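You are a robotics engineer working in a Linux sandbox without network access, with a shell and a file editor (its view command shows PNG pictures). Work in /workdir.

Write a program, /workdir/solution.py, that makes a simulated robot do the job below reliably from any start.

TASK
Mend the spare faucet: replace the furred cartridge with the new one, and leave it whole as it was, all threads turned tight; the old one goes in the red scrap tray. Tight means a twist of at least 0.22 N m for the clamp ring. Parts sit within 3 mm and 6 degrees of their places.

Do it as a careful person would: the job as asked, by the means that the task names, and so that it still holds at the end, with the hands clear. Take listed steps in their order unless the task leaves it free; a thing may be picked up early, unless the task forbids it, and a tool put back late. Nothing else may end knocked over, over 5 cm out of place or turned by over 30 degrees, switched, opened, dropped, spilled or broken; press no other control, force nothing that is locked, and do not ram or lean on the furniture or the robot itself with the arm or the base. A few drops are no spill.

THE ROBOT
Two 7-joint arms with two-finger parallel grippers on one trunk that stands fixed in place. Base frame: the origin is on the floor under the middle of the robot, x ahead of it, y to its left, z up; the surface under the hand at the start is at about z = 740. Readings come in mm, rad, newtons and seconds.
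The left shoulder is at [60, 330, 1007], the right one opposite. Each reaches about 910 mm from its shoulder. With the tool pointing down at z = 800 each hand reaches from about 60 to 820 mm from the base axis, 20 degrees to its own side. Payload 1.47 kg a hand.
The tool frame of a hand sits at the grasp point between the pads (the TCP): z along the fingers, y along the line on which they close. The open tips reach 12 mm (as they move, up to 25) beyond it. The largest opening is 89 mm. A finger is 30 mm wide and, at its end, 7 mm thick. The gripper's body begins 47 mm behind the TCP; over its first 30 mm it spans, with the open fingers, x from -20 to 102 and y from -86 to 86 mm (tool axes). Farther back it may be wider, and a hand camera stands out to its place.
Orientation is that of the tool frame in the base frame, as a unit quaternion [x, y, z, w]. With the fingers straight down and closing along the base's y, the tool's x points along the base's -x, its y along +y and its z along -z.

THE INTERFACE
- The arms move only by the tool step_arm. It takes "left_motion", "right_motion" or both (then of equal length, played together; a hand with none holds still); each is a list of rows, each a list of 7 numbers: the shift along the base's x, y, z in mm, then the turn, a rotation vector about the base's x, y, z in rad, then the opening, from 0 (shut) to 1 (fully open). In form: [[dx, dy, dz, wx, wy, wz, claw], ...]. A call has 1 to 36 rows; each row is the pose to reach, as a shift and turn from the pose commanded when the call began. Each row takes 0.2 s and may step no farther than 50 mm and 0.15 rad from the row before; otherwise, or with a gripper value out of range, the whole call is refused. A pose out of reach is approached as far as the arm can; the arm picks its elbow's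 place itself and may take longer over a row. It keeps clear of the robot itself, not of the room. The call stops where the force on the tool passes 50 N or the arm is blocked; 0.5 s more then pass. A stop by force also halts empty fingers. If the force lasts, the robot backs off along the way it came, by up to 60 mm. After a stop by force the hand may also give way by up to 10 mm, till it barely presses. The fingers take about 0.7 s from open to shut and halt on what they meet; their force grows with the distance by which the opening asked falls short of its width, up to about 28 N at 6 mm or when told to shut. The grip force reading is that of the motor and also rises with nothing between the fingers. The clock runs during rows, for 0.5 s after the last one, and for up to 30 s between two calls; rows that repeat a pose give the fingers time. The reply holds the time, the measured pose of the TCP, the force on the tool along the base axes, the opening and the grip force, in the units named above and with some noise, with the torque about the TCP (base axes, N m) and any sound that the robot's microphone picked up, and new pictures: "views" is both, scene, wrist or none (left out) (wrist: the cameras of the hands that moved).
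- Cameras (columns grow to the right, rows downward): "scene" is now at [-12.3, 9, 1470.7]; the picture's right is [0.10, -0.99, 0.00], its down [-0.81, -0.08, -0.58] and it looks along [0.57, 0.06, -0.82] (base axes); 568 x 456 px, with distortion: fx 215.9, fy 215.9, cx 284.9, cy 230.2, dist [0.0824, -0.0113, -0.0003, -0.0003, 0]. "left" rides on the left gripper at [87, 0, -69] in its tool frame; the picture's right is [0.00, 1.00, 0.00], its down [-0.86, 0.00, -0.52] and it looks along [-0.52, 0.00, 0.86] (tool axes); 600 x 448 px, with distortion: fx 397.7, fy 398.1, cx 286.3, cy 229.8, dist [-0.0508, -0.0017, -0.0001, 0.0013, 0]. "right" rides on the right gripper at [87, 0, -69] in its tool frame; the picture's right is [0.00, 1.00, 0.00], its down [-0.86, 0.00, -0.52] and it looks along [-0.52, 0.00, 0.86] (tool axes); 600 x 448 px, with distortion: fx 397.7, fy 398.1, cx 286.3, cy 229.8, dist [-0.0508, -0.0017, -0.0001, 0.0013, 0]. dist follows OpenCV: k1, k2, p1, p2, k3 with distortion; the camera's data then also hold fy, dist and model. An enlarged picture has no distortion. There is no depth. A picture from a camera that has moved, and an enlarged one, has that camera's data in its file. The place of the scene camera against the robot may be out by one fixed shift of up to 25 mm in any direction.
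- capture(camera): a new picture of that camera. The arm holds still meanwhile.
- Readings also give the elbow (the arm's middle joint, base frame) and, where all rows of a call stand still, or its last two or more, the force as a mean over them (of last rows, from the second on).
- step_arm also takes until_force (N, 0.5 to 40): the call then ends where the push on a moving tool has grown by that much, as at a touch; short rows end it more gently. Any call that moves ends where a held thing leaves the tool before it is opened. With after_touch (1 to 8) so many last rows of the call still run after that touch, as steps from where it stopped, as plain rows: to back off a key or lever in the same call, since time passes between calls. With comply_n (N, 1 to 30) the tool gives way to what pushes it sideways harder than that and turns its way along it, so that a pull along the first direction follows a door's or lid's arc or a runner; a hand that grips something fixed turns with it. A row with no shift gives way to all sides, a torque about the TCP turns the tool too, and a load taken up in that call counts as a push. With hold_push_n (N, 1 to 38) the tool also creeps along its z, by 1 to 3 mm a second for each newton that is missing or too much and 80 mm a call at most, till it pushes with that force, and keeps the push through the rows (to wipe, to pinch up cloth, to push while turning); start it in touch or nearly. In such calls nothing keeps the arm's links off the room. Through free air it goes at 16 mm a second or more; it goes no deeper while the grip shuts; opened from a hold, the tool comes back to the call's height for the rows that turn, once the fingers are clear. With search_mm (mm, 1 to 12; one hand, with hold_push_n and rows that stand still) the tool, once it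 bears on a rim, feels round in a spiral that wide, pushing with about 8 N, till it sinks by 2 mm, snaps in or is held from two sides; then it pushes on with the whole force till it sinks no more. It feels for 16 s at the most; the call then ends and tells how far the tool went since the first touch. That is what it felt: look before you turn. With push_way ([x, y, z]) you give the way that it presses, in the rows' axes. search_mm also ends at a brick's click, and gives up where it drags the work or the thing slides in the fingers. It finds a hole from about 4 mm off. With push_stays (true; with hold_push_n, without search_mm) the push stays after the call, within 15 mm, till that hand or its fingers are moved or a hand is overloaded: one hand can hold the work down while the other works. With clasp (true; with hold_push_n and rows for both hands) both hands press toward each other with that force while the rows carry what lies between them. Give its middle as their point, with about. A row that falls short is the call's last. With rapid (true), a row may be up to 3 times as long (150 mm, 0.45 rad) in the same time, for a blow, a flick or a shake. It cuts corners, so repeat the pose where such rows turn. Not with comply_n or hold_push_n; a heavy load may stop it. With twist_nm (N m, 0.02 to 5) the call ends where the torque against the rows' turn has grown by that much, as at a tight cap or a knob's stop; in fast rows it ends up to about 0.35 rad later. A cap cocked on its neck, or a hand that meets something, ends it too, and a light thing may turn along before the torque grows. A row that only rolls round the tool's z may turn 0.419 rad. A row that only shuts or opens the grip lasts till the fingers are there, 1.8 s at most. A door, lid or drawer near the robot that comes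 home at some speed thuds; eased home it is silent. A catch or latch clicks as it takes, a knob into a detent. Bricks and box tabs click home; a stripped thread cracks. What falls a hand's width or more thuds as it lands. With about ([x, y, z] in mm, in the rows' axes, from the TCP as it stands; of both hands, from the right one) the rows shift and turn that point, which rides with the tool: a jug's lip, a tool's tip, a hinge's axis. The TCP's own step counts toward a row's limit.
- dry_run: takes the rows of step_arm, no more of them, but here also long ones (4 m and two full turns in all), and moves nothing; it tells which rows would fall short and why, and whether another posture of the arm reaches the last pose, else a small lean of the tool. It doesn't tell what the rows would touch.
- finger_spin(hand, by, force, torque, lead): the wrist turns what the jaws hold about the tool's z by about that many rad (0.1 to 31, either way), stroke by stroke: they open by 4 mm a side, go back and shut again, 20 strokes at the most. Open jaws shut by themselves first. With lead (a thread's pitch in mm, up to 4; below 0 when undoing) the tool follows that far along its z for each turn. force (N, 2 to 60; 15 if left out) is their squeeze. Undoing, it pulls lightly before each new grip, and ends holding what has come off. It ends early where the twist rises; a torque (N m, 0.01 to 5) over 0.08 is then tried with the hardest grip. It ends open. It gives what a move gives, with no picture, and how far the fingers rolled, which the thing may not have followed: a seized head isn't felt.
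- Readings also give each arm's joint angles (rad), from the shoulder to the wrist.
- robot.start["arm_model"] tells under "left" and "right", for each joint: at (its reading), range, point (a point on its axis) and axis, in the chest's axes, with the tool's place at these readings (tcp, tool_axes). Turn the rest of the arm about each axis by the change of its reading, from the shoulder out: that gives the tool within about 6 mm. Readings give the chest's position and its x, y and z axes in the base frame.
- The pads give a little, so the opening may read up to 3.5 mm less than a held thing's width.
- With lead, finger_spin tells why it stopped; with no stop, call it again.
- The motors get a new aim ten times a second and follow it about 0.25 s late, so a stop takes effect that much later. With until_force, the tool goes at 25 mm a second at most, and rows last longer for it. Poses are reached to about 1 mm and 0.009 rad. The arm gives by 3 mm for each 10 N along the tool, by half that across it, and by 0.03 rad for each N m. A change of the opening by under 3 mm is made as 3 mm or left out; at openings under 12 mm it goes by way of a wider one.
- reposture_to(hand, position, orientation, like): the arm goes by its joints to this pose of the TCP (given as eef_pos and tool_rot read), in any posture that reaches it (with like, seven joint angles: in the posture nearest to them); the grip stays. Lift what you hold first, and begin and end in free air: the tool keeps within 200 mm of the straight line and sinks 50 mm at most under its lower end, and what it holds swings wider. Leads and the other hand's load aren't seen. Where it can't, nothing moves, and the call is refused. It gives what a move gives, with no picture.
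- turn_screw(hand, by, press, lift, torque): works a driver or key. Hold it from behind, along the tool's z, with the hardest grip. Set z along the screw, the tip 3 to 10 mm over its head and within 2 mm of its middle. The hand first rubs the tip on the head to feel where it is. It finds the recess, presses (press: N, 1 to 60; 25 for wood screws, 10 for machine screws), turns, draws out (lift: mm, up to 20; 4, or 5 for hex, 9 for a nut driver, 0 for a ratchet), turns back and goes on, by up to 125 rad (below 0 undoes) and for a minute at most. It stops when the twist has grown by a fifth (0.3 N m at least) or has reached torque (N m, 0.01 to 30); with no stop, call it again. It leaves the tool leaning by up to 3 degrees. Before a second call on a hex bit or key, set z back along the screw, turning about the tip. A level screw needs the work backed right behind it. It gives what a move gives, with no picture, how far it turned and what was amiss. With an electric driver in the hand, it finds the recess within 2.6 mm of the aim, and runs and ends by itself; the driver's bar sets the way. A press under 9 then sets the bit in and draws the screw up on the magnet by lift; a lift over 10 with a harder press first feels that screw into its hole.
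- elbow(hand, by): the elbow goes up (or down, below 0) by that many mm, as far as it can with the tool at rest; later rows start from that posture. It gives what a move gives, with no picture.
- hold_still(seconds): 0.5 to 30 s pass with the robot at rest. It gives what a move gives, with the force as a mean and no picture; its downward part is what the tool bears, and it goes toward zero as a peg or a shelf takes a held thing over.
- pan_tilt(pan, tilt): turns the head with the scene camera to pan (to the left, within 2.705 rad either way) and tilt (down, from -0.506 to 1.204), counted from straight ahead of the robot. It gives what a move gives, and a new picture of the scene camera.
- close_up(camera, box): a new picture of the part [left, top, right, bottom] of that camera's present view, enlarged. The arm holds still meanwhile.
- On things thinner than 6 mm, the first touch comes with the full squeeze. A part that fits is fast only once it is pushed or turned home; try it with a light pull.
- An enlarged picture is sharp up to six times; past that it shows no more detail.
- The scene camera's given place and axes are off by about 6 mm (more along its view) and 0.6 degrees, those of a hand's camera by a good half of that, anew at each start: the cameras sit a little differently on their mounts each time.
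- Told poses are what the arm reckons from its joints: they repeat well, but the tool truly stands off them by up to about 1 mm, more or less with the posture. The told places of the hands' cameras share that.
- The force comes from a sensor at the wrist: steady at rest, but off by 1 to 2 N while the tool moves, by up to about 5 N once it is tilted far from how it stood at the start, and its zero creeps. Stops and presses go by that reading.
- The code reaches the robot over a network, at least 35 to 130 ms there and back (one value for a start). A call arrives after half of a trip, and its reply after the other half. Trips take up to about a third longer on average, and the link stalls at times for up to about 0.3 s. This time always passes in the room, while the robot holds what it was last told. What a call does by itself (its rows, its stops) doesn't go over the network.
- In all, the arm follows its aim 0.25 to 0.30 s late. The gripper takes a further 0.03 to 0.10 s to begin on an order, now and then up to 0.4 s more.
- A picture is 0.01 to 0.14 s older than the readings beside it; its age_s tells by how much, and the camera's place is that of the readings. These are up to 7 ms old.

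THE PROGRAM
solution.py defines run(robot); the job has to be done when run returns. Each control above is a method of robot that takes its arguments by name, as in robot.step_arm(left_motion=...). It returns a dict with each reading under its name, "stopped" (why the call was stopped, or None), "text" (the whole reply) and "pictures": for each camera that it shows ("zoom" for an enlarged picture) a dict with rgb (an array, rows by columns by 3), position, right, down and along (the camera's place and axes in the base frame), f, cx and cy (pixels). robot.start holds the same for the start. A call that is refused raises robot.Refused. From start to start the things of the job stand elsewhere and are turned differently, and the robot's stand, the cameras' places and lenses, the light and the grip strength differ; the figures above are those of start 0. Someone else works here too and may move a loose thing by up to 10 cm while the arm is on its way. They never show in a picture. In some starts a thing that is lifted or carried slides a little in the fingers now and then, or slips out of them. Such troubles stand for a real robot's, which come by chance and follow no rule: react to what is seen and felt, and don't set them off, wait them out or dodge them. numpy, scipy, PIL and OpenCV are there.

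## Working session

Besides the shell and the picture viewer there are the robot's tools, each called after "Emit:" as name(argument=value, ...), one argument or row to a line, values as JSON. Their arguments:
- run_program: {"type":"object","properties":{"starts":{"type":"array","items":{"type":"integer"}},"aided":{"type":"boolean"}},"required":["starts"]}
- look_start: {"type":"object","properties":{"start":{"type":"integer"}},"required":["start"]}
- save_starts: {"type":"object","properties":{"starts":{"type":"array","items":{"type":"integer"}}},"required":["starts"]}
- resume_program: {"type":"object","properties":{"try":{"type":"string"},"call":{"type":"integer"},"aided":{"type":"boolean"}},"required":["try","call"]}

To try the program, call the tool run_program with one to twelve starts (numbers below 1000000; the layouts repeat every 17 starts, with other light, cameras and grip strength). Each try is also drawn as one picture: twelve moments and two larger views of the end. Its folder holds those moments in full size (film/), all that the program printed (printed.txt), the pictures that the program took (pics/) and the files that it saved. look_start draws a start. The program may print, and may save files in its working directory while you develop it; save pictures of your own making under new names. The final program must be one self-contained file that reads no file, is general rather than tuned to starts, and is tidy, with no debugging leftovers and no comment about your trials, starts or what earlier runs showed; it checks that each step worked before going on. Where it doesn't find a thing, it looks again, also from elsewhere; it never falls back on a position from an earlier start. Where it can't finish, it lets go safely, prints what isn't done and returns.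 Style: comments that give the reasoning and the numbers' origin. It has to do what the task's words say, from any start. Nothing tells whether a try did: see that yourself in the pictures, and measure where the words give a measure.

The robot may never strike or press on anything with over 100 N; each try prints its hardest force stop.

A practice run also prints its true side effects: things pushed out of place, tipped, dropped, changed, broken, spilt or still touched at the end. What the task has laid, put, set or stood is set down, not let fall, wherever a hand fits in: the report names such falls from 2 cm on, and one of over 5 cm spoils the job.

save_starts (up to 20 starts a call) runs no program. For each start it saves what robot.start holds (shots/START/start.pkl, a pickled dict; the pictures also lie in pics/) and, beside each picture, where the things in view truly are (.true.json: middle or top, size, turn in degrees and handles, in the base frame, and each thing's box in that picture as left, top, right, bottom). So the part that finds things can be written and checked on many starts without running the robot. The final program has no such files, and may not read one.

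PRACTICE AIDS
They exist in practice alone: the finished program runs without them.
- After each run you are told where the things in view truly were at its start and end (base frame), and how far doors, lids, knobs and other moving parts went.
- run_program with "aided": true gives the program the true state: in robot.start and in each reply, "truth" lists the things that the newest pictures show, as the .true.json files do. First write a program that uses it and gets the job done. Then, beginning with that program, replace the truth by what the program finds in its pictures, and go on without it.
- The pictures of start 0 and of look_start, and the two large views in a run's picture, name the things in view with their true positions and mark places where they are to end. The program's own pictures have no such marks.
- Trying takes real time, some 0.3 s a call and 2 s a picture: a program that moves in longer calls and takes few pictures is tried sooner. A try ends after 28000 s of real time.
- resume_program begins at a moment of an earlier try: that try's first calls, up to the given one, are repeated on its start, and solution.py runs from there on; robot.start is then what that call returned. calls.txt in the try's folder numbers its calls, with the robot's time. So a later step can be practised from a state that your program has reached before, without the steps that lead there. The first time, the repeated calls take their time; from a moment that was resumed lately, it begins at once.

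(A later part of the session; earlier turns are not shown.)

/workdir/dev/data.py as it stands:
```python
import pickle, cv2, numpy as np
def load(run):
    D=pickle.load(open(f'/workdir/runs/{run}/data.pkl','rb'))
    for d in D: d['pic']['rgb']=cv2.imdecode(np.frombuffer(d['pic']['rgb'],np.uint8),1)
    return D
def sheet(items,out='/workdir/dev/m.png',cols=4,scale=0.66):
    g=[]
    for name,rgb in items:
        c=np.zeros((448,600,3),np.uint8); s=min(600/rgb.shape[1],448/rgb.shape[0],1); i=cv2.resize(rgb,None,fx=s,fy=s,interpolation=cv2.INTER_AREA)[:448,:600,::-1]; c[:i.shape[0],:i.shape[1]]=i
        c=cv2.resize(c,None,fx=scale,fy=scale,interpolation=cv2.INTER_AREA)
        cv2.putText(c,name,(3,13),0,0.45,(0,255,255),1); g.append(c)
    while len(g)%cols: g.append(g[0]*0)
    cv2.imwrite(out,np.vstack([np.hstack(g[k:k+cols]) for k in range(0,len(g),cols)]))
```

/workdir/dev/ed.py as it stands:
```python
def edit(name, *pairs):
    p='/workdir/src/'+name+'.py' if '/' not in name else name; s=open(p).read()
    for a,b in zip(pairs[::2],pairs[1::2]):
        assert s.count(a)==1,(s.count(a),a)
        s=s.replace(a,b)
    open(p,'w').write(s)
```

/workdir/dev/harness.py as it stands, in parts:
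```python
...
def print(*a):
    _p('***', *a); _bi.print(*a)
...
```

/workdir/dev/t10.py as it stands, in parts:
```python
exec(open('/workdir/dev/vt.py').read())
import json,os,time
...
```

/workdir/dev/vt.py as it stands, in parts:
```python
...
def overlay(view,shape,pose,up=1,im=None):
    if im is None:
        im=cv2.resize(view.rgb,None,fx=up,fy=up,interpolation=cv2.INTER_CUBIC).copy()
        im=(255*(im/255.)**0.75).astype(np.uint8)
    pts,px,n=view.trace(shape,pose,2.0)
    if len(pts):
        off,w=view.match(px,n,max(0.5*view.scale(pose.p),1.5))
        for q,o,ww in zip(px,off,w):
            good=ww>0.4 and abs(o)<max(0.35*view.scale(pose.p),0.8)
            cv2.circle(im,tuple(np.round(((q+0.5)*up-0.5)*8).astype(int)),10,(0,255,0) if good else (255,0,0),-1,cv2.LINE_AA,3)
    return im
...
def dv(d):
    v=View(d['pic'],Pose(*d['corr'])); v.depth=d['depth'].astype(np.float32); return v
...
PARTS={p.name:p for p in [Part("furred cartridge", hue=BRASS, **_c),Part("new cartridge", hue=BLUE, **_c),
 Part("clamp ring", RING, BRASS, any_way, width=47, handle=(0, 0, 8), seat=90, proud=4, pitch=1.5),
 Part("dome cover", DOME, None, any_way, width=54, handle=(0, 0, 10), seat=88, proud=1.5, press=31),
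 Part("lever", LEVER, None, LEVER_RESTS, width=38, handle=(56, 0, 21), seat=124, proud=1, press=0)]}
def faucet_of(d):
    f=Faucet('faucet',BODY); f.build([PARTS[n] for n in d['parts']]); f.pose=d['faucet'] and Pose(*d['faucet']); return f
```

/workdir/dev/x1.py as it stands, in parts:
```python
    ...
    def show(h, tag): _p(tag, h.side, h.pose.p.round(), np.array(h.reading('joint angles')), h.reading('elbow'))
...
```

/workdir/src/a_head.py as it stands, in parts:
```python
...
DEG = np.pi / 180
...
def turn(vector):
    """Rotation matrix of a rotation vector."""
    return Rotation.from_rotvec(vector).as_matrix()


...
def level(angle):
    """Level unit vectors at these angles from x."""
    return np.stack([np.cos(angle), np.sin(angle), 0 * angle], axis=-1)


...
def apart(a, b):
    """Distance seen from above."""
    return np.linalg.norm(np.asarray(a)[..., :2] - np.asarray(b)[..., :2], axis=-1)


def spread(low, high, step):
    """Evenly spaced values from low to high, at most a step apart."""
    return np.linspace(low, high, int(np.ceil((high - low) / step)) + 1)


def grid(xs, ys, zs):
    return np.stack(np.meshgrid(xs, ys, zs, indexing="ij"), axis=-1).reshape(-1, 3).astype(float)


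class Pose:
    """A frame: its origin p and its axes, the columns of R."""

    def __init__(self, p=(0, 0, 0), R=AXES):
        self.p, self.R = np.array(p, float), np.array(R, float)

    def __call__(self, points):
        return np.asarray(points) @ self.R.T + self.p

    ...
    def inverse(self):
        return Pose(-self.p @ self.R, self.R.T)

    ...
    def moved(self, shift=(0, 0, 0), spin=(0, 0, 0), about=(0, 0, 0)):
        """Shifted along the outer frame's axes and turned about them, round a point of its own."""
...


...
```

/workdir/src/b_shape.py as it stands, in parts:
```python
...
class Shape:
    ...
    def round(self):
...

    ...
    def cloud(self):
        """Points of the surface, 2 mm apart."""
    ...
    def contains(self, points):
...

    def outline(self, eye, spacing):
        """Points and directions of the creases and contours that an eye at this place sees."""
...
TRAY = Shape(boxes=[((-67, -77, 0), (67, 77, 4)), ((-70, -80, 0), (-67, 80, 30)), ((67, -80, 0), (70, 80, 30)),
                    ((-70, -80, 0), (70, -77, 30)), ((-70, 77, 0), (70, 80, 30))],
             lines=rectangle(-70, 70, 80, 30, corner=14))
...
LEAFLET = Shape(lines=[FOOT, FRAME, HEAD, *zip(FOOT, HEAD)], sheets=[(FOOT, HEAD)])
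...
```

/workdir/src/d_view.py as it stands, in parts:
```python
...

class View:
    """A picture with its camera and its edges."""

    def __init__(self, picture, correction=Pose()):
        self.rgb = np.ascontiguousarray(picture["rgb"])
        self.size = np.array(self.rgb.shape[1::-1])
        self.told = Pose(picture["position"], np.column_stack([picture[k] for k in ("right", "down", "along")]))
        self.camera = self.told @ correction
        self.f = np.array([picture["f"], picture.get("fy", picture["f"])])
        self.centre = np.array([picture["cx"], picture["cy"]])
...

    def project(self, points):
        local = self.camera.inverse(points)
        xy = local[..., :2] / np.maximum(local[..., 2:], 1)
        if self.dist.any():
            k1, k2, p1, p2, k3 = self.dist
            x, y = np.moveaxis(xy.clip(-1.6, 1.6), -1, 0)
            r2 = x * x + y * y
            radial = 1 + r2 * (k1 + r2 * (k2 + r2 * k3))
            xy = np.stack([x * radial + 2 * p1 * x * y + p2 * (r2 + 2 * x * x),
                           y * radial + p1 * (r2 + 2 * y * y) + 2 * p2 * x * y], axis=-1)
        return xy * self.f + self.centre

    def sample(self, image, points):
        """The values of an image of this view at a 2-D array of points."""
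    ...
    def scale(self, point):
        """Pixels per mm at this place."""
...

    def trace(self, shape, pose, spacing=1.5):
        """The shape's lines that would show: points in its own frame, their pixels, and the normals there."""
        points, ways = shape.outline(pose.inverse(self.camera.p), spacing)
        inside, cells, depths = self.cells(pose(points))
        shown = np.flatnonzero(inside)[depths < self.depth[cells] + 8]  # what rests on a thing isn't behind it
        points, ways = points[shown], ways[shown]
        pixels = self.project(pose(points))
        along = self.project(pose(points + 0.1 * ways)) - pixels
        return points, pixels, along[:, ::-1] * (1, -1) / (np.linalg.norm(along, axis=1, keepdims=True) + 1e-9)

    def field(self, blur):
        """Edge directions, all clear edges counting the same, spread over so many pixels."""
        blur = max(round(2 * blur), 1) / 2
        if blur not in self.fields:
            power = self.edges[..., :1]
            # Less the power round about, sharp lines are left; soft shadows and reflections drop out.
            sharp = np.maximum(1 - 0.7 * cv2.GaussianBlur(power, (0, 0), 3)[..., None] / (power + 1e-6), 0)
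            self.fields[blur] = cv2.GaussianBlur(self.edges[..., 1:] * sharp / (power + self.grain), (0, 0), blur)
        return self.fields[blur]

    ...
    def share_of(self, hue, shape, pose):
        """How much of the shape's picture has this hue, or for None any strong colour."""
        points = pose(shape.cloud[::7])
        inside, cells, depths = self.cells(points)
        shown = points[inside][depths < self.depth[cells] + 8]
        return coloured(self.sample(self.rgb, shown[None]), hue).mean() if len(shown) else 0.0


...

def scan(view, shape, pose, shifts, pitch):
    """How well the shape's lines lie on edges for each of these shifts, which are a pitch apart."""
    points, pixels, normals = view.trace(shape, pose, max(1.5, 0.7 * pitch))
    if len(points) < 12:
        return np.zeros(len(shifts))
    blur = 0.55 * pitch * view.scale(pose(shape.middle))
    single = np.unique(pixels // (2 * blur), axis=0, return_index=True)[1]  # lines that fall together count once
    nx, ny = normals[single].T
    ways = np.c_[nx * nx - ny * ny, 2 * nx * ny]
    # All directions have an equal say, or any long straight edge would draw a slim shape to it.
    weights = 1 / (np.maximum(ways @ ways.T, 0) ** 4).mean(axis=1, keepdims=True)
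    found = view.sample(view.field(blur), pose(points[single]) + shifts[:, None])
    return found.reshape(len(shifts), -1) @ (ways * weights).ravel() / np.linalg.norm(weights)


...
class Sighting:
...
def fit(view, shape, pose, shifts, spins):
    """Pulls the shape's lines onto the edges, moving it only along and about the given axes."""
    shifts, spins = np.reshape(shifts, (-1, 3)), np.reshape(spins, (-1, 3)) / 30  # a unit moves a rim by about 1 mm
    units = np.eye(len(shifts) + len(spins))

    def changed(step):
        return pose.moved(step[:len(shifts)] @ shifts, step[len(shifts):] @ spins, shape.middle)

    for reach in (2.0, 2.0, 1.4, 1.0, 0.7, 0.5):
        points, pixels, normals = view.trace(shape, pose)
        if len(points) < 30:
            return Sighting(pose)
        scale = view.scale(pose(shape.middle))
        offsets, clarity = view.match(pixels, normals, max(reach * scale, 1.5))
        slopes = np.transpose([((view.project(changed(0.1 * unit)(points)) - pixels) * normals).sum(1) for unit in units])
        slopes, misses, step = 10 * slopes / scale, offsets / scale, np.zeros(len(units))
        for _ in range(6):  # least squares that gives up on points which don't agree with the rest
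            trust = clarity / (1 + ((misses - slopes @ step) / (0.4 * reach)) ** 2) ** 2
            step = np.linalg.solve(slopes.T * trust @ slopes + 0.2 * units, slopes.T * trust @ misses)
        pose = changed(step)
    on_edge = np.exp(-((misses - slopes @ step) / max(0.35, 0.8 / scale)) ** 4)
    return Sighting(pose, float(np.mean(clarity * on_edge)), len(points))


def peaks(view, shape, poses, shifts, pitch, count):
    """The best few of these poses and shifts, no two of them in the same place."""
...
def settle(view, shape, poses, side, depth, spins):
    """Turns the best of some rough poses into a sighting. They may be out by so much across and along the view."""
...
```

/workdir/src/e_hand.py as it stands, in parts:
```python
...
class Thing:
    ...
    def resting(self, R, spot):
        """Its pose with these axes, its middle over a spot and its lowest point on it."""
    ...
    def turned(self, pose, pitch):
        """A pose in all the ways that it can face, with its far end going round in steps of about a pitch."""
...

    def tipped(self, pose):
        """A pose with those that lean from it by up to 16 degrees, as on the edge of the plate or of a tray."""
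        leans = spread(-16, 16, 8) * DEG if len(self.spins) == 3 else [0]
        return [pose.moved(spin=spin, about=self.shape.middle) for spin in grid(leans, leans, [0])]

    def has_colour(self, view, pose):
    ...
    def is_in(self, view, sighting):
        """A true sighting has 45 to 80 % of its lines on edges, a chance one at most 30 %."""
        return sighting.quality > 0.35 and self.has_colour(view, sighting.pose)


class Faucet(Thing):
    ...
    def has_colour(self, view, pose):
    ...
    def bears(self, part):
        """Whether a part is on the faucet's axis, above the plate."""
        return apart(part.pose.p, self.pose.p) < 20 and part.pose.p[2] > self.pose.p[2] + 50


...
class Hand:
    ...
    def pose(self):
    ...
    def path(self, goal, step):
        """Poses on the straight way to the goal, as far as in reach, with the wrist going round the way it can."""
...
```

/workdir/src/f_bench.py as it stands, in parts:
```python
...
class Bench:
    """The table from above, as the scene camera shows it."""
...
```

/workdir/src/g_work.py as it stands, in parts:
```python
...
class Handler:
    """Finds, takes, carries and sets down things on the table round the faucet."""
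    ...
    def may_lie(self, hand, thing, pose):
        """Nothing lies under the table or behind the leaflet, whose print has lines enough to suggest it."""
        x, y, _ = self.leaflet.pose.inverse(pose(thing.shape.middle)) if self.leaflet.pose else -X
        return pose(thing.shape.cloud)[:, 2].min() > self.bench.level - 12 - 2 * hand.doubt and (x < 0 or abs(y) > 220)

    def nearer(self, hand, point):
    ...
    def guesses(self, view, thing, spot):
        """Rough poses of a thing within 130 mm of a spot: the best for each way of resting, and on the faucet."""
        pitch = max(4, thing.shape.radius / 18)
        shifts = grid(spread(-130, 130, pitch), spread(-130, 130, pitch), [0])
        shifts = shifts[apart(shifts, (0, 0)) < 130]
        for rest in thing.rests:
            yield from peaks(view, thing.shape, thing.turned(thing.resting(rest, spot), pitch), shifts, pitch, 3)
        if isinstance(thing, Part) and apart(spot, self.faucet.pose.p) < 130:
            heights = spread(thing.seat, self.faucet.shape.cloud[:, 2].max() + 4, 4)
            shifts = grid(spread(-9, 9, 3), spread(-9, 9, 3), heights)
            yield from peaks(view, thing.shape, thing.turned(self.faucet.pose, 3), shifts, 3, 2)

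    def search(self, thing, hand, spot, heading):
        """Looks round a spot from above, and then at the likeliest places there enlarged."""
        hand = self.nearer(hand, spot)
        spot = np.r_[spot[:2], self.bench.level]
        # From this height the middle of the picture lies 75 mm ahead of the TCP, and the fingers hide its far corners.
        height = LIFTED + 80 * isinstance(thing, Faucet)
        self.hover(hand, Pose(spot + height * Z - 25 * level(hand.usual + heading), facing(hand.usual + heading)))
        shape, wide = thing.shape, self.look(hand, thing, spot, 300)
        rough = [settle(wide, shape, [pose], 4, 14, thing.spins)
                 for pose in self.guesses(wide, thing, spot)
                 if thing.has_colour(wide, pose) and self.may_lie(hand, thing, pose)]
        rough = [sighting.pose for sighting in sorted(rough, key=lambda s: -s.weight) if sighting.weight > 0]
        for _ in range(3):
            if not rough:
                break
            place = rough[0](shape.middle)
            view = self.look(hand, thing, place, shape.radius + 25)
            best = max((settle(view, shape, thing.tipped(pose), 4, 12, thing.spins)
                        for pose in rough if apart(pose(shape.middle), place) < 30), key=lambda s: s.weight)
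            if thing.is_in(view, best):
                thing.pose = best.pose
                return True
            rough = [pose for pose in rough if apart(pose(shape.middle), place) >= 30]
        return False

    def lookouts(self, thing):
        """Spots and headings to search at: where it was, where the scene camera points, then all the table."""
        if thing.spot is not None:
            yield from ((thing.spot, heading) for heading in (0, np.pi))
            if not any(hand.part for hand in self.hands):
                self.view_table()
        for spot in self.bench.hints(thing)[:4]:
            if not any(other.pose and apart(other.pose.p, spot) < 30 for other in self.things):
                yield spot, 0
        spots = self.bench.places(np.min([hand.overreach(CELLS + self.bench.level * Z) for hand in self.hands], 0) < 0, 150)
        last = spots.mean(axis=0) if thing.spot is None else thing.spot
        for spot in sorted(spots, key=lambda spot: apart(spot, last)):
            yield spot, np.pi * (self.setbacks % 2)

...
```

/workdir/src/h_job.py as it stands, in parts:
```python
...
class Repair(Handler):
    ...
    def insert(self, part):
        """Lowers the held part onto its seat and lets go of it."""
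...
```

View /workdir/dev/m.png

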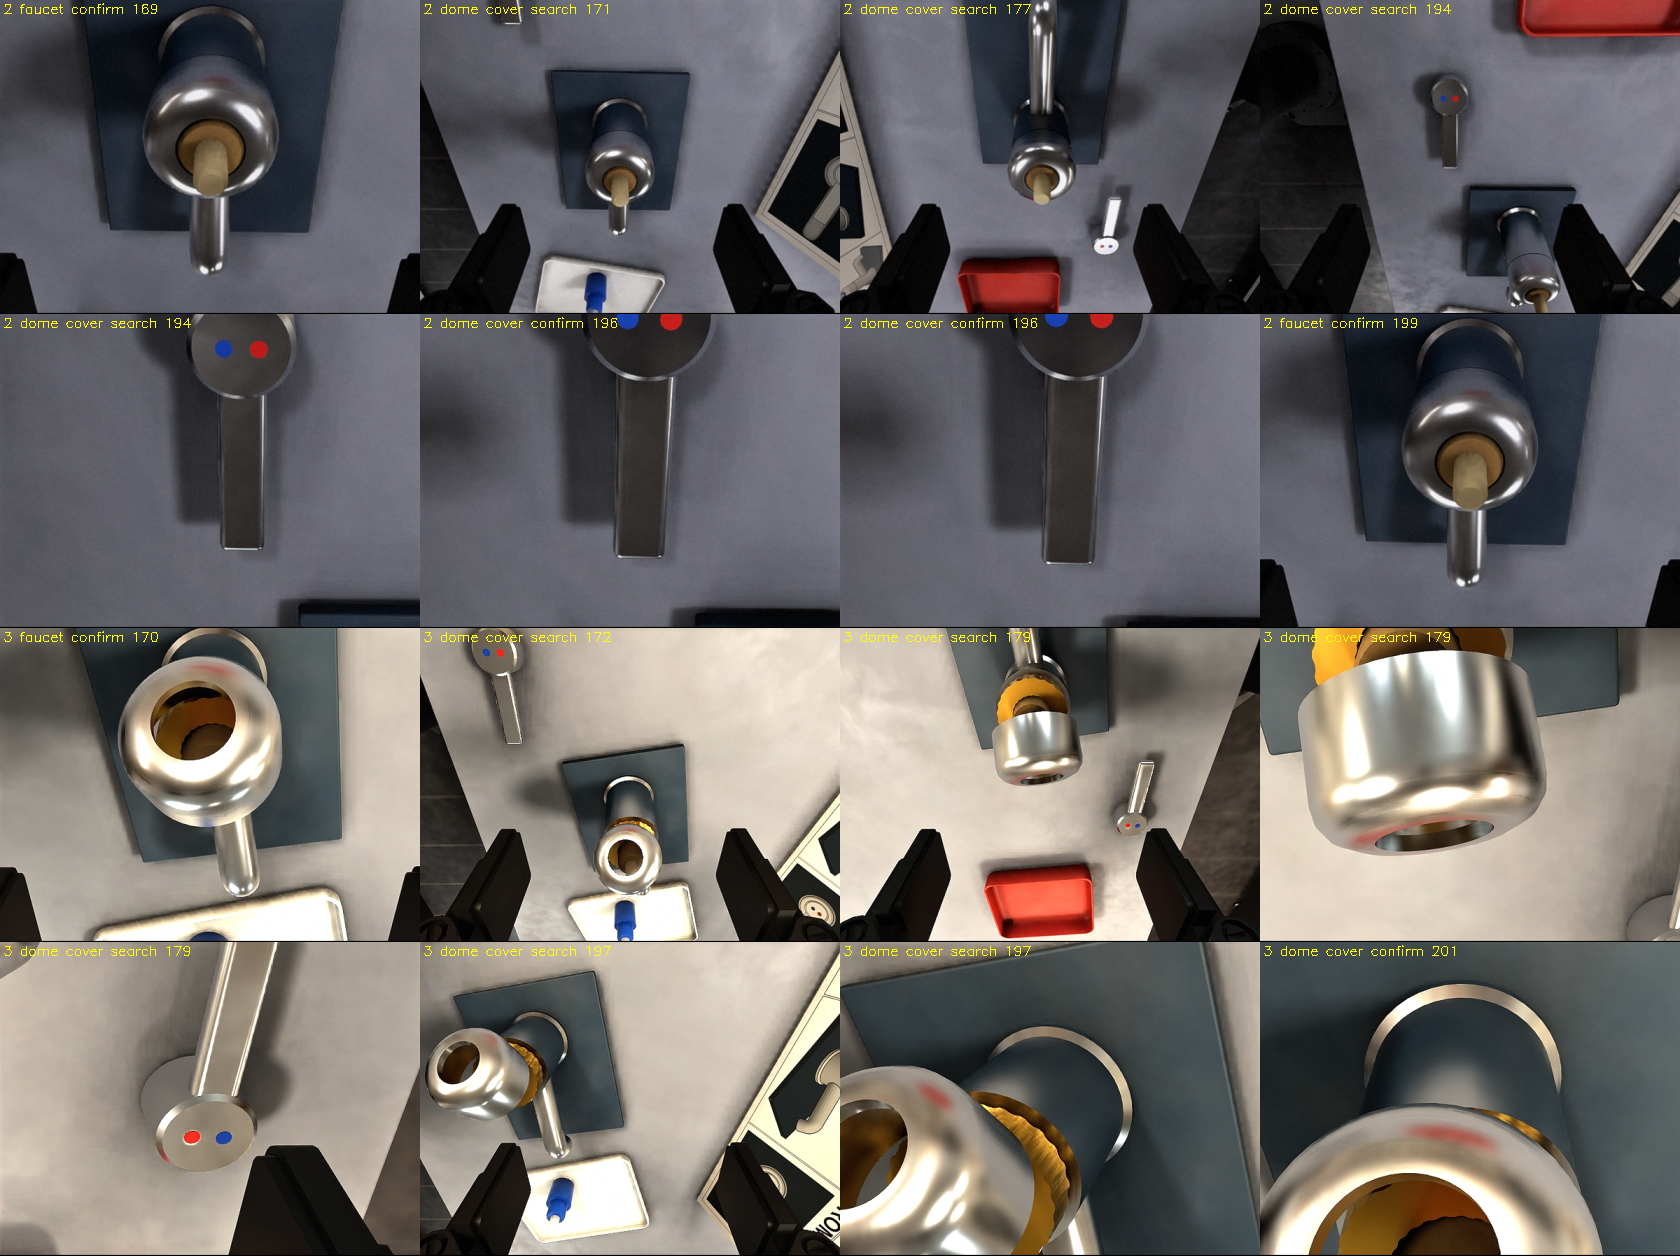

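```bash
cd /workdir; cp -r src /tmp/src_025; cat > /tmp/p5.py <<'E'
import sys; sys.path.insert(0,'dev')
from ed import edit
edit('d_view',
'''    def project(self, points):
        local = self.camera.inverse(points)
        xy = local''','''    def project(self, points):
        return self.pixels(self.camera.inverse(points))

    def pixels(self, local):
        """Where points that are given in the camera's frame show."""
        xy = local''',
'''        return xy * self.f + self.centre
''','''        return xy * self.f.astype(xy.dtype) + self.centre.astype(xy.dtype)
''',
'''    def trace(self, shape, pose, spacing=1.5):
        """The shape's lines that would show: points in its own frame, their pixels, and the normals there."""
        points, ways = shape.outline(pose.inverse(self.camera.p), spacing)
        inside, cells, depths = self.cells(pose(points))
        shown = np.flatnonzero(inside)[depths < self.depth[cells] + 8]  # what rests on a thing isn't behind it
        points, ways = points[shown], ways[shown]
        pixels = self.project(pose(points))
''','''    def shows(self, points):
        """The indices of those points that lie in the picture and not behind a known thing."""
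        inside, cells, depths = self.cells(points)
        return np.flatnonzero(inside)[depths < self.depth[cells] + SUNK]

    def trace(self, shape, pose, spacing):
        """The shape's lines that face the camera: points in its own frame, their pixels, and the normals there."""
        points, ways = shape.outline(pose.inverse(self.camera.p), spacing)
        pixels = self.project(pose(points))
''',
'''        """Edge directions, all clear edges counting the same, spread over so many pixels."""
''','''        """Edge directions, all clear edges counting the same, spread over so many pixels; then the depth."""
''',
'''            self.fields[blur] = cv2.GaussianBlur(self.edges[..., 1:] * sharp / (power + self.grain), (0, 0), blur)
''','''            ways = cv2.GaussianBlur(self.edges[..., 1:] * sharp / (power + self.grain), (0, 0), blur)
            self.fields[blur] = np.dstack([ways, self.depth.repeat(4, 0).repeat(4, 1)[:len(ways), :ways.shape[1]]])
''',
'''        inside, cells, depths = self.cells(points)
        shown = points[inside][depths < self.depth[cells] + 8]
''','''        shown = points[self.shows(points)]
''',
'''class View:
''','''SUNK = 8  # mm by which a line may seem to lie behind a known thing and still show, as where a part rests on it


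class View:
''',
'''def scan(view, shape, pose, shifts, pitch):''','''def says(pixels, normals, cell):
    """Each point's direction, as a doubled angle, and its say in the judging of a pose.

    Lines that fall together in a cell of so many pixels count once, and all directions have an
    equal say; else any long straight edge would pass for a slim shape.
    """
    nx, ny = normals.T
    ways = np.c_[nx * nx - ny * ny, 2 * nx * ny]
    single = np.unique(pixels // cell, axis=0, return_index=True)[1]
    say = np.zeros(len(ways))
    say[single] = 1 / (np.maximum(ways[single] @ ways[single].T, 0) ** 4).sum(axis=1).clip(2)
    return ways, say


def scan(view, shape, pose, shifts, pitch):''',
'''    if len(points) < 12:
        return np.zeros(len(shifts))
    blur = 0.55 * pitch * view.scale(pose(shape.middle))
    single = np.unique(pixels // (2 * blur), axis=0, return_index=True)[1]  # lines that fall together count once
    nx, ny = normals[single].T
    ways = np.c_[nx * nx - ny * ny, 2 * nx * ny]
    # All directions have an equal say, or any long straight edge would draw a slim shape to it.
    weights = 1 / (np.maximum(ways @ ways.T, 0) ** 4).mean(axis=1, keepdims=True)
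    found = view.sample(view.field(blur), pose(points[single]) + shifts[:, None])
    return found.reshape(len(shifts), -1) @ (ways * weights).ravel() / np.linalg.norm(weights)
''','''    blur = min(0.55 * pitch * view.scale(pose(shape.middle)), 20)
    ways, say = says(pixels, normals, 2 * blur)
    local = np.float32(view.camera.inverse(pose(points[say > 0]))) + np.float32(shifts @ view.camera.R)[:, None]
    found = cv2.remap(view.field(blur), view.pixels(local), None, cv2.INTER_NEAREST if blur > 2 else cv2.INTER_LINEAR)
    weights = np.float32(ways * say[:, None])[say > 0]
    agreement = found[..., 0] * weights[:, 0] + found[..., 1] * weights[:, 1]
    return (agreement * (local[..., 2] < found[..., 2] + SUNK)).sum(axis=1) / np.linalg.norm(say)
''',
'''        points, pixels, normals = view.trace(shape, pose)
        if len(points) < 30:
            return Sighting(pose)
''','''        lines = view.trace(shape, pose, 1.5)
        shown = view.shows(pose(lines[0]))
        if len(shown) < 30:
            return Sighting(pose)
        points, pixels, normals = (values[shown] for values in lines)
''',
'''    return Sighting(pose, float(np.mean(clarity * on_edge)), len(points))
''','''    say = says(pixels, normals, scale)[1]
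    return Sighting(pose, float(np.average(clarity * on_edge, weights=say)), np.count_nonzero(say))
''')
edit('dev/vt.py','''    pts,px,n=view.trace(shape,pose,2.0)
''','''    pts,px,n=view.trace(shape,pose,2.0); k=view.shows(pose(pts)); pts,px,n=pts[k],px[k],n[k]
''')
E
python3 /tmp/p5.py; cat > dev/t22.py <<'E'
# qualities of true sightings (all confirm/measure views) and of the best false ones (zooms without the target)
from vt import *
import sys, collections, pickle
_N = {'lever': 'faucet lever','faucet':'spare faucet'}
pos=collections.defaultdict(list); 
for r in sys.argv[1:]:
    for d in load(r):
        t=d['truth'].get(_N.get(d['name'],d['name']))
        if d['tag'] not in('confirm','measure') or not t: continue
        th=PARTS.get(d['name']) or (faucet_of(d) if d['name']=='faucet' else Thing('t',TRAY)); v=dv(d); pose=Pose(*d['prior'])
        m=np.array([35,0,50.]) if d['name']=='faucet' else th.shape.middle
        true=np.linalg.norm(pose(m)-t.get('centre',t.get('top')))<14
        k=10*(not d['corr'][0].any()); s=settle(v,th.shape,[pose],8+k,6+k,th.spins) if d['tag']=='confirm' else settle(v,th.shape,[pose],2,3,AXES)
        true=true and np.linalg.norm(s.pose(m)-t.get('centre',t.get('top')))<14
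        pos[(true,d['name'],d['tag'],'seat' if d['tag']=='confirm' and pose.p[2]>790 else '')].append((s.quality,s.count,s.weight,f"{r[2:]}:{d['t']:.0f}"))
for k in sorted(pos):
    L=sorted(pos[k],key=lambda x:x[2] if k[0] else -x[2])
    print(k,len(L),'median q %.2f n %d w %.1f'%tuple(np.median([x[:3] for x in L],0)),'| extreme',' '.join('%.2f/%d=%.1f(%s)'%x for x in L[:3]))
E
cd dev; export OMP_NUM_THREADS=1; (python3 t22.py 024_start13 024_start9 024_start11 023_start4 023_start16 025_start2 > /tmp/a.txt 2>&1 &  python3 t22.py 024_start14 025_start0 025_start1 025_start3 023_start7 > /tmp/b.txt 2>&1; wait); cat /tmp/a.txt; echo; cat /tmp/b.txt
```

```text
(np.False_, 'clamp ring', 'confirm', '') 1 median q 0.17 n 223 w -0.5 | extreme 0.17/223=-0.5(4_start9:405)
(np.False_, 'dome cover', 'confirm', '') 2 median q 0.36 n 184 w 2.1 | extreme 0.37/171=2.2(5_start2:196) 0.35/197=2.1(5_start2:196)
(np.False_, 'lever', 'confirm', '') 3 median q 0.22 n 223 w 0.3 | extreme 0.27/258=1.2(3_start4:209) 0.22/223=0.3(3_start4:209) 0.17/211=-0.5(3_start4:188)
(np.True_, 'clamp ring', 'confirm', '') 6 median q 0.67 n 244 w 7.3 | extreme 0.65/240=7.0(4_start9:370) 0.66/242=7.2(4_start9:422) 0.67/246=7.3(3_start16:362)
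(np.True_, 'clamp ring', 'confirm', 'seat') 9 median q 0.62 n 153 w 5.1 | extreme 0.47/187=3.8(5_start2:201) 0.60/152=5.0(4_start9:560) 0.61/154=5.1(4_start11:485)
(np.True_, 'clamp ring', 'measure', '') 9 median q 0.59 n 237 w 6.1 | extreme 0.56/241=5.7(3_start16:235) 0.58/237=5.8(3_start16:382) 0.59/227=5.9(4_start9:484)
(np.True_, 'dome cover', 'confirm', '') 5 median q 0.72 n 243 w 8.2 | extreme 0.65/243=7.1(4_start11:491) 0.69/244=7.7(4_start13:531) 0.72/247=8.2(4_start13:574)
(np.True_, 'dome cover', 'confirm', 'seat') 15 median q 0.82 n 181 w 8.3 | extreme 0.79/182=7.9(4_start13:622) 0.80/181=8.1(5_start2:133) 0.80/181=8.1(4_start13:136)
(np.True_, 'dome cover', 'measure', '') 14 median q 0.60 n 235 w 6.1 | extreme 0.50/227=4.5(3_start16:154) 0.55/218=5.2(3_start16:481) 0.55/231=5.4(4_start9:154)
(np.True_, 'faucet', 'confirm', '') 86 median q 0.66 n 856 w 13.1 | extreme 0.48/927=8.5(5_start2:1280) 0.48/942=8.6(4_start11:405) 0.50/948=9.2(5_start2:29)
(np.True_, 'furred cartridge', 'confirm', '') 15 median q 0.67 n 300 w 8.1 | extreme 0.60/296=6.8(4_start13:700) 0.62/293=7.2(3_start16:291) 0.63/295=7.3(3_start16:292)
(np.True_, 'furred cartridge', 'confirm', 'seat') 4 median q 0.69 n 247 w 7.6 | extreme 0.67/246=7.3(4_start9:258) 0.68/245=7.4(3_start16:253) 0.70/248=7.8(4_start13:260)
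(np.True_, 'furred cartridge', 'measure', '') 8 median q 0.64 n 212 w 6.3 | extreme 0.59/214=5.7(3_start16:268) 0.59/213=5.7(3_start16:304) 0.60/210=5.8(4_start11:287)
(np.True_, 'lever', 'confirm', '') 9 median q 0.78 n 413 w 11.9 | extreme 0.77/418=11.6(3_start16:1268) 0.78/405=11.6(3_start16:1300) 0.77/417=11.7(3_start16:1268)
(np.True_, 'lever', 'confirm', 'seat') 15 median q 0.79 n 415 w 12.0 | extreme 0.74/409=10.8(4_start11:588) 0.76/408=11.2(4_start11:106) 0.78/409=11.8(4_start9:661)
(np.True_, 'lever', 'measure', '') 17 median q 0.65 n 234 w 6.8 | extreme 0.60/226=6.1(4_start11:564) 0.64/220=6.5(3_start16:115) 0.64/235=6.7(3_start16:1187)
(np.True_, 'new cartridge', 'confirm', '') 11 median q 0.72 n 295 w 8.9 | extreme 0.69/297=8.4(4_start11:354) 0.70/293=8.5(5_start2:92) 0.70/296=8.5(4_start11:100)
(np.True_, 'new cartridge', 'confirm', 'seat') 4 median q 0.70 n 241 w 7.8 | extreme 0.70/238=7.7(4_start9:366) 0.70/240=7.7(4_start11:383) 0.70/242=7.8(3_start16:356)
(np.True_, 'new cartridge', 'measure', '') 6 median q 0.66 n 213 w 6.7 | extreme 0.65/213=6.5(4_start9:353) 0.65/213=6.5(4_start13:356) 0.66/211=6.7(4_start13:412)
(np.True_, 'scrap tray', 'confirm', '') 13 median q 0.80 n 326 w 10.8 | extreme 0.66/319=8.1(3_start16:318) 0.72/311=9.2(3_start16:318) 0.72/320=9.4(3_start16:318)

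(np.False_, 'clamp ring', 'confirm', '') 1 median q 0.14 n 240 w -1.0 | extreme 0.14/240=-1.0(5_start0:658)
(np.False_, 'clamp ring', 'confirm', 'seat') 1 median q 0.38 n 190 w 2.4 | extreme 0.38/190=2.4(5_start3:205)
(np.False_, 'dome cover', 'confirm', '') 1 median q 0.41 n 147 w 2.5 | extreme 0.41/147=2.5(5_start3:201)
(np.False_, 'dome cover', 'confirm', 'seat') 1 median q 0.41 n 130 w 2.4 | extreme 0.41/130=2.4(5_start3:201)
(np.False_, 'faucet', 'confirm', '') 3 median q 0.21 n 824 w 0.4 | extreme 0.21/824=0.4(5_start3:454) 0.21/830=0.4(5_start3:904) 0.21/823=0.3(5_start3:206)
(np.False_, 'lever', 'confirm', '') 16 median q 0.17 n 315 w -0.4 | extreme 0.55/219=5.2(5_start1:1922) 0.22/305=0.3(5_start1:366) 0.21/368=0.2(5_start1:1994)
(np.False_, 'lever', 'confirm', 'seat') 2 median q 0.15 n 420 w -0.9 | extreme 0.16/453=-0.9(5_start1:1004) 0.15/388=-0.9(5_start1:193)
(np.True_, 'clamp ring', 'confirm', '') 6 median q 0.69 n 243 w 7.7 | extreme 0.66/236=7.1(5_start0:756) 0.68/243=7.5(3_start7:396) 0.69/242=7.6(5_start0:713)
(np.True_, 'clamp ring', 'confirm', 'seat') 6 median q 0.63 n 152 w 5.3 | extreme 0.56/152=4.5(3_start7:494) 0.61/150=5.0(3_start7:172) 0.64/149=5.3(5_start0:856)
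(np.True_, 'clamp ring', 'measure', '') 6 median q 0.63 n 229 w 6.5 | extreme 0.59/220=5.8(5_start0:776) 0.59/234=5.9(4_start14:392) 0.63/230=6.5(3_start7:244)
(np.True_, 'dome cover', 'confirm', '') 3 median q 0.75 n 243 w 8.6 | extreme 0.69/243=7.7(4_start14:470) 0.75/243=8.6(5_start0:861) 0.77/240=8.8(3_start7:499)
(np.True_, 'dome cover', 'confirm', 'seat') 7 median q 0.83 n 179 w 8.4 | extreme 0.82/174=8.2(4_start14:514) 0.82/179=8.3(4_start14:135) 0.84/171=8.3(5_start0:132)
(np.True_, 'dome cover', 'measure', '') 6 median q 0.60 n 235 w 6.2 | extreme 0.57/242=5.8(3_start7:520) 0.57/243=5.8(3_start7:157) 0.60/238=6.2(4_start14:489)
(np.True_, 'faucet', 'confirm', '') 79 median q 0.57 n 822 w 10.6 | extreme 0.18/825=-0.7(5_start3:856) 0.18/822=-0.5(5_start3:225) 0.18/809=-0.5(5_start3:676)
(np.True_, 'furred cartridge', 'confirm', '') 14 median q 0.69 n 297 w 8.5 | extreme 0.60/297=6.9(4_start14:326) 0.61/294=7.0(4_start14:574) 0.66/291=7.9(5_start0:361)
(np.True_, 'furred cartridge', 'confirm', 'seat') 4 median q 0.69 n 245 w 7.6 | extreme 0.68/244=7.5(3_start7:262) 0.68/246=7.6(3_start7:262) 0.69/247=7.7(4_start14:259)
(np.True_, 'furred cartridge', 'measure', '') 6 median q 0.69 n 211 w 7.2 | extreme 0.62/210=6.1(3_start7:276) 0.62/218=6.2(4_start14:274) 0.66/216=6.8(5_start0:272)
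(np.True_, 'lever', 'confirm', '') 6 median q 0.78 n 406 w 11.6 | extreme 0.76/410=11.2(3_start7:550) 0.76/406=11.3(3_start7:764) 0.77/404=11.5(5_start0:913)
(np.True_, 'lever', 'confirm', 'seat') 13 median q 0.82 n 418 w 12.8 | extreme 0.77/418=11.7(3_start7:821) 0.81/410=12.4(4_start14:101) 0.80/427=12.4(5_start3:97)
(np.True_, 'lever', 'measure', '') 15 median q 0.67 n 252 w 7.4 | extreme 0.62/232=6.4(5_start0:934) 0.61/249=6.5(4_start14:120) 0.62/240=6.5(5_start0:116)
(np.True_, 'new cartridge', 'confirm', '') 11 median q 0.72 n 296 w 8.9 | extreme 0.60/272=6.6(5_start0:462) 0.60/279=6.7(5_start0:513) 0.70/296=8.6(3_start7:94)
(np.True_, 'new cartridge', 'confirm', 'seat') 3 median q 0.70 n 248 w 7.9 | extreme 0.70/244=7.8(3_start7:389) 0.70/248=7.9(5_start0:621) 0.72/250=8.3(4_start14:368)
(np.True_, 'new cartridge', 'measure', '') 7 median q 0.68 n 205 w 6.4 | extreme 0.65/160=5.7(5_start0:536) 0.68/158=6.0(5_start0:528) 0.68/159=6.0(5_start0:478)
(np.True_, 'scrap tray', 'confirm', '') 17 median q 0.80 n 326 w 10.8 | extreme 0.79/326=10.6(4_start14:573) 0.79/326=10.6(3_start7:297) 0.79/326=10.7(3_start7:332)
```

```bash
cd /workdir; cat > /tmp/p6.py <<'E'
import sys; sys.path.insert(0,'dev')
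from ed import edit
edit('e_hand',
'''    def tipped(self, pose):
        """A pose with those that lean from it by up to 16 degrees, as on the edge of the plate or of a tray."""
        leans = spread(-16, 16, 8) * DEG if len(self.spins) == 3 else [0]
        return [pose.moved(spin=spin, about=self.shape.middle) for spin in grid(leans, leans, [0])]
''','''    def tipped(self, pose, most, step):
        """A pose with those that lean from it by up to so many degrees, if the thing can tip."""
        leans = spread(-most, most, step) if len(self.spins) == 3 else [0]
        return [pose.moved(spin=spin * DEG, about=self.shape.middle)
                for spin in grid(leans, leans, [0]) if np.linalg.norm(spin) < 1.15 * most]
''',
'''        """A true sighting has 45 to 80 % of its lines on edges, a chance one at most 30 %."""
        return sighting.quality > 0.35 and''','''        """True sightings weigh from 4.5 up, chance ones up to 2.5."""
        return sighting.weight > 3.5 and''',
'''        return apart(part.pose.p, self.pose.p) < 20 and part.pose.p[2] > self.pose.p[2] + 50
''','''        return apart(part.pose.p, self.pose.p) < 10 and part.pose.p[2] > self.pose.p[2] + 50
''')
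edit('g_work',
'''        """Nothing lies under the table or behind the leaflet, whose print has lines enough to suggest it."""
        x, y, _ = self.leaflet.pose.inverse(pose(thing.shape.middle)) if self.leaflet.pose else -X
        return pose(thing.shape.cloud)[:, 2].min() > self.bench.level - 12 - 2 * hand.doubt and (x < 0 or abs(y) > 220)
''','''        """Nothing lies in the table, in another thing, or behind the leaflet, whose print can suggest anything."""
        points = pose(thing.shape.cloud[::5])
        x, y, _ = self.leaflet.pose.inverse(pose(thing.shape.middle)) if self.leaflet.pose else -X
        sunk = sum(other.shape.contains(other.pose.inverse(points)).mean()
                   for other in self.things if other.pose and other is not thing)
        return points[:, 2].min() > self.bench.level - 20 - hand.doubt and sunk < 0.25 and (x < -10 or abs(y) > 220)
''',
'''        """Rough poses of a thing within 130 mm of a spot: the best for each way of resting, and on the faucet."""
        pitch = max(4, thing.shape.radius / 18)
        shifts = grid(spread(-130, 130, pitch), spread(-130, 130, pitch), [0])
        shifts = shifts[apart(shifts, (0, 0)) < 130]
        for rest in thing.rests:
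            yield from peaks(view, thing.shape, thing.turned(thing.resting(rest, spot), pitch), shifts, pitch, 3)
        if isinstance(thing, Part) and apart(spot, self.faucet.pose.p) < 130:
            heights = spread(thing.seat, self.faucet.shape.cloud[:, 2].max() + 4, 4)
            shifts = grid(spread(-9, 9, 3), spread(-9, 9, 3), heights)
            yield from peaks(view, thing.shape, thing.turned(self.faucet.pose, 3), shifts, 3, 2)
''','''        """Rough poses of a thing within 130 mm of a spot: the best for each way of lying, and on the faucet."""
        shape, pitch = thing.shape, max(4, thing.shape.radius / 18)
        leaning = [turn(angle * DEG * Y) for angle in (30, 60, 120, 150)] if shape.round else []  # against something
        for rest in [*thing.rests, *leaning]:
            yield from peaks(view, shape, thing.turned(thing.resting(rest, spot), pitch), disc(130, pitch), pitch, 3)
        if isinstance(thing, Part) and apart(spot, self.faucet.pose.p) < 130:
            seat = self.faucet.pose.moved(thing.seat * Z)
            heights = spread(0, self.faucet.shape.cloud[:, 2].max() + 4 - thing.seat, 4)
            upright = [seat] if shape.round else [seat.moved(spin=a * Z) for a in spread(0, 2 * np.pi, 4 * DEG)]
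            yield from peaks(view, shape, upright, disc(6, 3, heights), 3, 3)
            if shape.round:  # it may hang askew on the stem or stick in the bore's mouth
                yield from peaks(view, shape, thing.tipped(seat, 60, 12), disc(27, 3, heights), 3, 6)
''',
'''                 for pose in self.guesses(wide, thing, spot)
                 if thing.has_colour(wide, pose) and self.may_lie(hand, thing, pose)]
        rough = [sighting.pose for sighting in sorted(rough, key=lambda s: -s.weight) if sighting.weight > 0]
''','''                 for pose in self.guesses(wide, thing, spot) if thing.has_colour(wide, pose)]
        rough = [sighting.pose for sighting in sorted(rough, key=lambda s: -s.weight)
                 if sighting.weight > 0.5 and self.may_lie(hand, thing, sighting.pose)]
''',
'''thing.tipped(pose), 4''','''thing.tipped(pose, 16, 8), 4''',
'''            if thing.is_in(view, best):
                thing.pose = best.pose
''','''            if thing.is_in(view, best) and self.may_lie(hand, thing, best.pose):
                thing.pose = best.pose
''',
'''            if not any(other.pose and apart(other.pose.p, spot) < 30 for other in self.things):
''','''            if not any(other.pose and apart(other.pose(other.shape.middle), spot) < 25 for other in self.things):
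''')
edit('a_head','''class Pose:''','''def disc(radius, step, heights=(0,)):
    """Shifts within a level disc, at each of some heights."""
    shifts = grid(spread(-radius, radius, step), spread(-radius, radius, step), heights)
    return shifts[apart(shifts, (0, 0)) <= radius + step / 2]


class Pose:''')
E
python3 /tmp/p6.py; cat > dev/t23.py <<'E'
# replays saved wide search views: is the true pose among the best, and what do false ones weigh?
from vt import *
import time, sys
_N = {'lever': 'faucet lever'}
def handler(d):
    h=Handler.__new__(Handler); h.faucet=faucet_of(d); h.leaflet=Thing('l',LEAFLET); h.bench=Bench(None); h.things=[h.faucet]
    t=d['truth'].get('faucet leaflet')
    if t:
        a=t['yaw']*DEG+np.pi/2; h.leaflet.pose=Pose(np.array([*t['centre'][:2],740])-96*level(a),turn(a*Z))
    return h
class Hd: doubt=0
it=[]
for r in sys.argv[2:]:
    D=load(r); n=0
    for i,d in enumerate(D):
        if d['tag']=='search' and d['name'] in PARTS and (D[i-1]['tag']!='search' or d['t']-D[i-1]['t']>0.9) and d['t']>100:
            t=d['truth'].get(_N.get(d['name'],d['name'])); here=t and apart(t['centre'],d['point'])<125
            if r[:10] in('025_start2','025_start3') and d['name']=='clamp ring': continue
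            n+=1
            if n>int(sys.argv[1]) and not here: continue
            part=PARTS[d['name']]; h=handler(d); wide=dv(d); t0=time.process_time()
            S=sorted([settle(wide,part.shape,[p],4,14,AXES) for p in h.guesses(wide,part,d['point']) if part.has_colour(wide,p)],key=lambda s:-s.weight)
            S=[s for s in S if h.may_lie(Hd,part,s.pose)]
            ok=[k for k,s in enumerate(S) if t and np.linalg.norm(s.pose(part.shape.middle)-t['centre'])<16 and abs(s.pose.tilt/DEG-t['tilt'])<20]
            fl=[s for k,s in enumerate(S) if k not in ok]
            print(r,d['name'],round(d['t']),'HERE tilt %d'%t['tilt'] if here else 'absent',f"rank {ok[0] if ok else '-'} w {S[ok[0]].weight if ok else 0:.1f} false {[round(s.weight,1) for s in fl[:3]]} ({time.process_time()-t0:.1f}s)",flush=True)
            if S and (here and ok[:1]!=[0] or not here and S[0].weight>2.5): it.append((f"{r[4:]} {d['t']:.0f} {S[0].weight:.1f}",overlay(wide,part.shape,S[0].pose)))
if it: sheet(it[:12],out='/workdir/dev/m%s.png'%('' if '025_start2' in sys.argv else '2'),cols=4,scale=0.75)
E
cd dev; export OMP_NUM_THREADS=1; (python3 t23.py 20 023_start4 025_start0 025_start2 025_start3 024_start13 024_start9 > /tmp/a.txt 2>&1 &  python3 t23.py 25 025_start1 > /tmp/b.txt 2>&1; wait); cat /tmp/a.txt; echo; cat /tmp/b.txt
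```

```text
023_start4 lever 124 absent rank - w 0.0 false [np.float64(1.9), np.float64(1.6), np.float64(1.5)] (4.5s)
023_start4 lever 140 absent rank - w 0.0 false [np.float64(2.5), np.float64(2.3), np.float64(0.5)] (4.8s)
023_start4 lever 164 HERE tilt 89 rank 0 w 3.5 false [np.float64(0.1), np.float64(-0.3), np.float64(-0.7)] (3.7s)
023_start4 lever 179 absent rank - w 0.0 false [np.float64(-0.2), np.float64(-1.2), np.float64(-1.2)] (4.0s)
023_start4 lever 196 absent rank - w 0.0 false [np.float64(-0.4), np.float64(-0.5), np.float64(-0.5)] (4.3s)
025_start0 furred cartridge 357 HERE tilt 0 rank 0 w 5.7 false [np.float64(-0.2), np.float64(-0.5)] (2.5s)
025_start0 new cartridge 438 absent rank - w 0.0 false [] (3.6s)
025_start0 new cartridge 444 absent rank - w 0.0 false [] (3.6s)
025_start0 new cartridge 460 HERE tilt 90 rank 0 w 4.0 false [np.float64(1.3), np.float64(0.9), np.float64(0.5)] (2.6s)
025_start0 new cartridge 511 HERE tilt 90 rank 0 w 3.8 false [np.float64(1.2), np.float64(0.9), np.float64(0.9)] (2.4s)
025_start0 clamp ring 664 HERE tilt 0 rank 0 w 9.9 false [np.float64(4.4), np.float64(4.1), np.float64(3.2)] (1.7s)
025_start0 clamp ring 711 HERE tilt 0 rank 0 w 9.0 false [np.float64(6.0), np.float64(2.8), np.float64(2.4)] (1.7s)
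025_start0 clamp ring 754 HERE tilt 0 rank 0 w 9.0 false [np.float64(5.7), np.float64(4.8), np.float64(4.5)] (1.7s)
025_start2 dome cover 171 HERE tilt 0 rank 0 w 6.7 false [np.float64(0.8), np.float64(0.8), np.float64(0.5)] (3.8s)
025_start2 dome cover 177 HERE tilt 0 rank 0 w 8.0 false [np.float64(1.1), np.float64(1.1), np.float64(0.4)] (3.5s)
025_start2 dome cover 194 absent rank - w 0.0 false [np.float64(1.1), np.float64(0.6), np.float64(0.4)] (2.1s)
025_start3 dome cover 172 HERE tilt 49 rank 0 w 5.7 false [np.float64(3.2), np.float64(2.5), np.float64(1.8)] (3.6s)
025_start3 dome cover 179 HERE tilt 49 rank 0 w 8.3 false [np.float64(1.5), np.float64(1.4), np.float64(1.3)] (3.8s)
025_start3 dome cover 197 absent rank 0 w 7.5 false [np.float64(1.3), np.float64(1.3), np.float64(0.8)] (4.1s)
024_start13 dome cover 571 HERE tilt 0 rank 0 w 4.7 false [np.float64(3.3), np.float64(2.4), np.float64(1.9)] (2.2s)
024_start9 clamp ring 412 HERE tilt 0 rank 0 w 8.3 false [np.float64(5.4), np.float64(5.1), np.float64(1.3)] (1.4s)

025_start1 lever 138 absent rank - w 0.0 false [np.float64(0.0), np.float64(-0.2), np.float64(-0.2)] (5.0s)
025_start1 lever 152 absent rank - w 0.0 false [np.float64(3.4), np.float64(3.2), np.float64(1.0)] (5.0s)
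025_start1 lever 175 absent rank - w 0.0 false [np.float64(2.4), np.float64(-0.9), np.float64(-0.9)] (4.3s)
025_start1 lever 202 absent rank - w 0.0 false [np.float64(1.6), np.float64(-0.5), np.float64(-0.6)] (4.9s)
025_start1 lever 215 absent rank - w 0.0 false [np.float64(0.0), np.float64(-0.4), np.float64(-0.5)] (5.0s)
025_start1 lever 236 absent rank - w 0.0 false [np.float64(1.8), np.float64(1.0), np.float64(-0.4)] (4.7s)
025_start1 lever 255 absent rank - w 0.0 false [] (3.7s)
025_start1 lever 275 absent rank - w 0.0 false [np.float64(-0.6), np.float64(-1.1), np.float64(-1.6)] (3.3s)
025_start1 lever 293 absent rank - w 0.0 false [np.float64(-1.8), np.float64(-2.4)] (4.2s)
025_start1 lever 299 absent rank - w 0.0 false [np.float64(0.9), np.float64(0.1), np.float64(-0.2)] (4.4s)
025_start1 lever 306 absent rank - w 0.0 false [np.float64(0.4), np.float64(-0.5), np.float64(-0.8)] (4.9s)
025_start1 lever 313 absent rank - w 0.0 false [np.float64(2.5), np.float64(-0.1), np.float64(-0.2)] (4.4s)
025_start1 lever 334 absent rank - w 0.0 false [np.float64(-0.5), np.float64(-1.1), np.float64(-1.2)] (3.8s)
025_start1 lever 352 absent rank - w 0.0 false [np.float64(1.2)] (3.5s)
025_start1 lever 374 absent rank - w 0.0 false [] (3.4s)
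025_start1 lever 391 absent rank - w 0.0 false [np.float64(0.8), np.float64(0.7), np.float64(0.4)] (4.3s)
025_start1 lever 400 absent rank - w 0.0 false [np.float64(0.4), np.float64(0.4), np.float64(-0.1)] (4.4s)
025_start1 lever 407 absent rank - w 0.0 false [np.float64(-0.0), np.float64(-0.4), np.float64(-0.5)] (4.3s)
025_start1 lever 426 absent rank - w 0.0 false [] (3.3s)
025_start1 lever 441 absent rank - w 0.0 false [np.float64(1.6), np.float64(0.5), np.float64(0.4)] (4.2s)
025_start1 lever 460 absent rank - w 0.0 false [np.float64(-0.5), np.float64(-0.7), np.float64(-0.8)] (3.4s)
025_start1 lever 476 absent rank - w 0.0 false [np.float64(1.5), np.float64(0.4), np.float64(-0.4)] (4.0s)
025_start1 lever 482 absent rank - w 0.0 false [np.float64(1.8), np.float64(1.4), np.float64(-0.1)] (4.1s)
025_start1 lever 498 absent rank - w 0.0 false [np.float64(1.1), np.float64(-0.4), np.float64(-0.5)] (3.4s)
025_start1 lever 514 absent rank - w 0.0 false [np.float64(0.3), np.float64(-0.3), np.float64(-0.4)] (4.2s)
```

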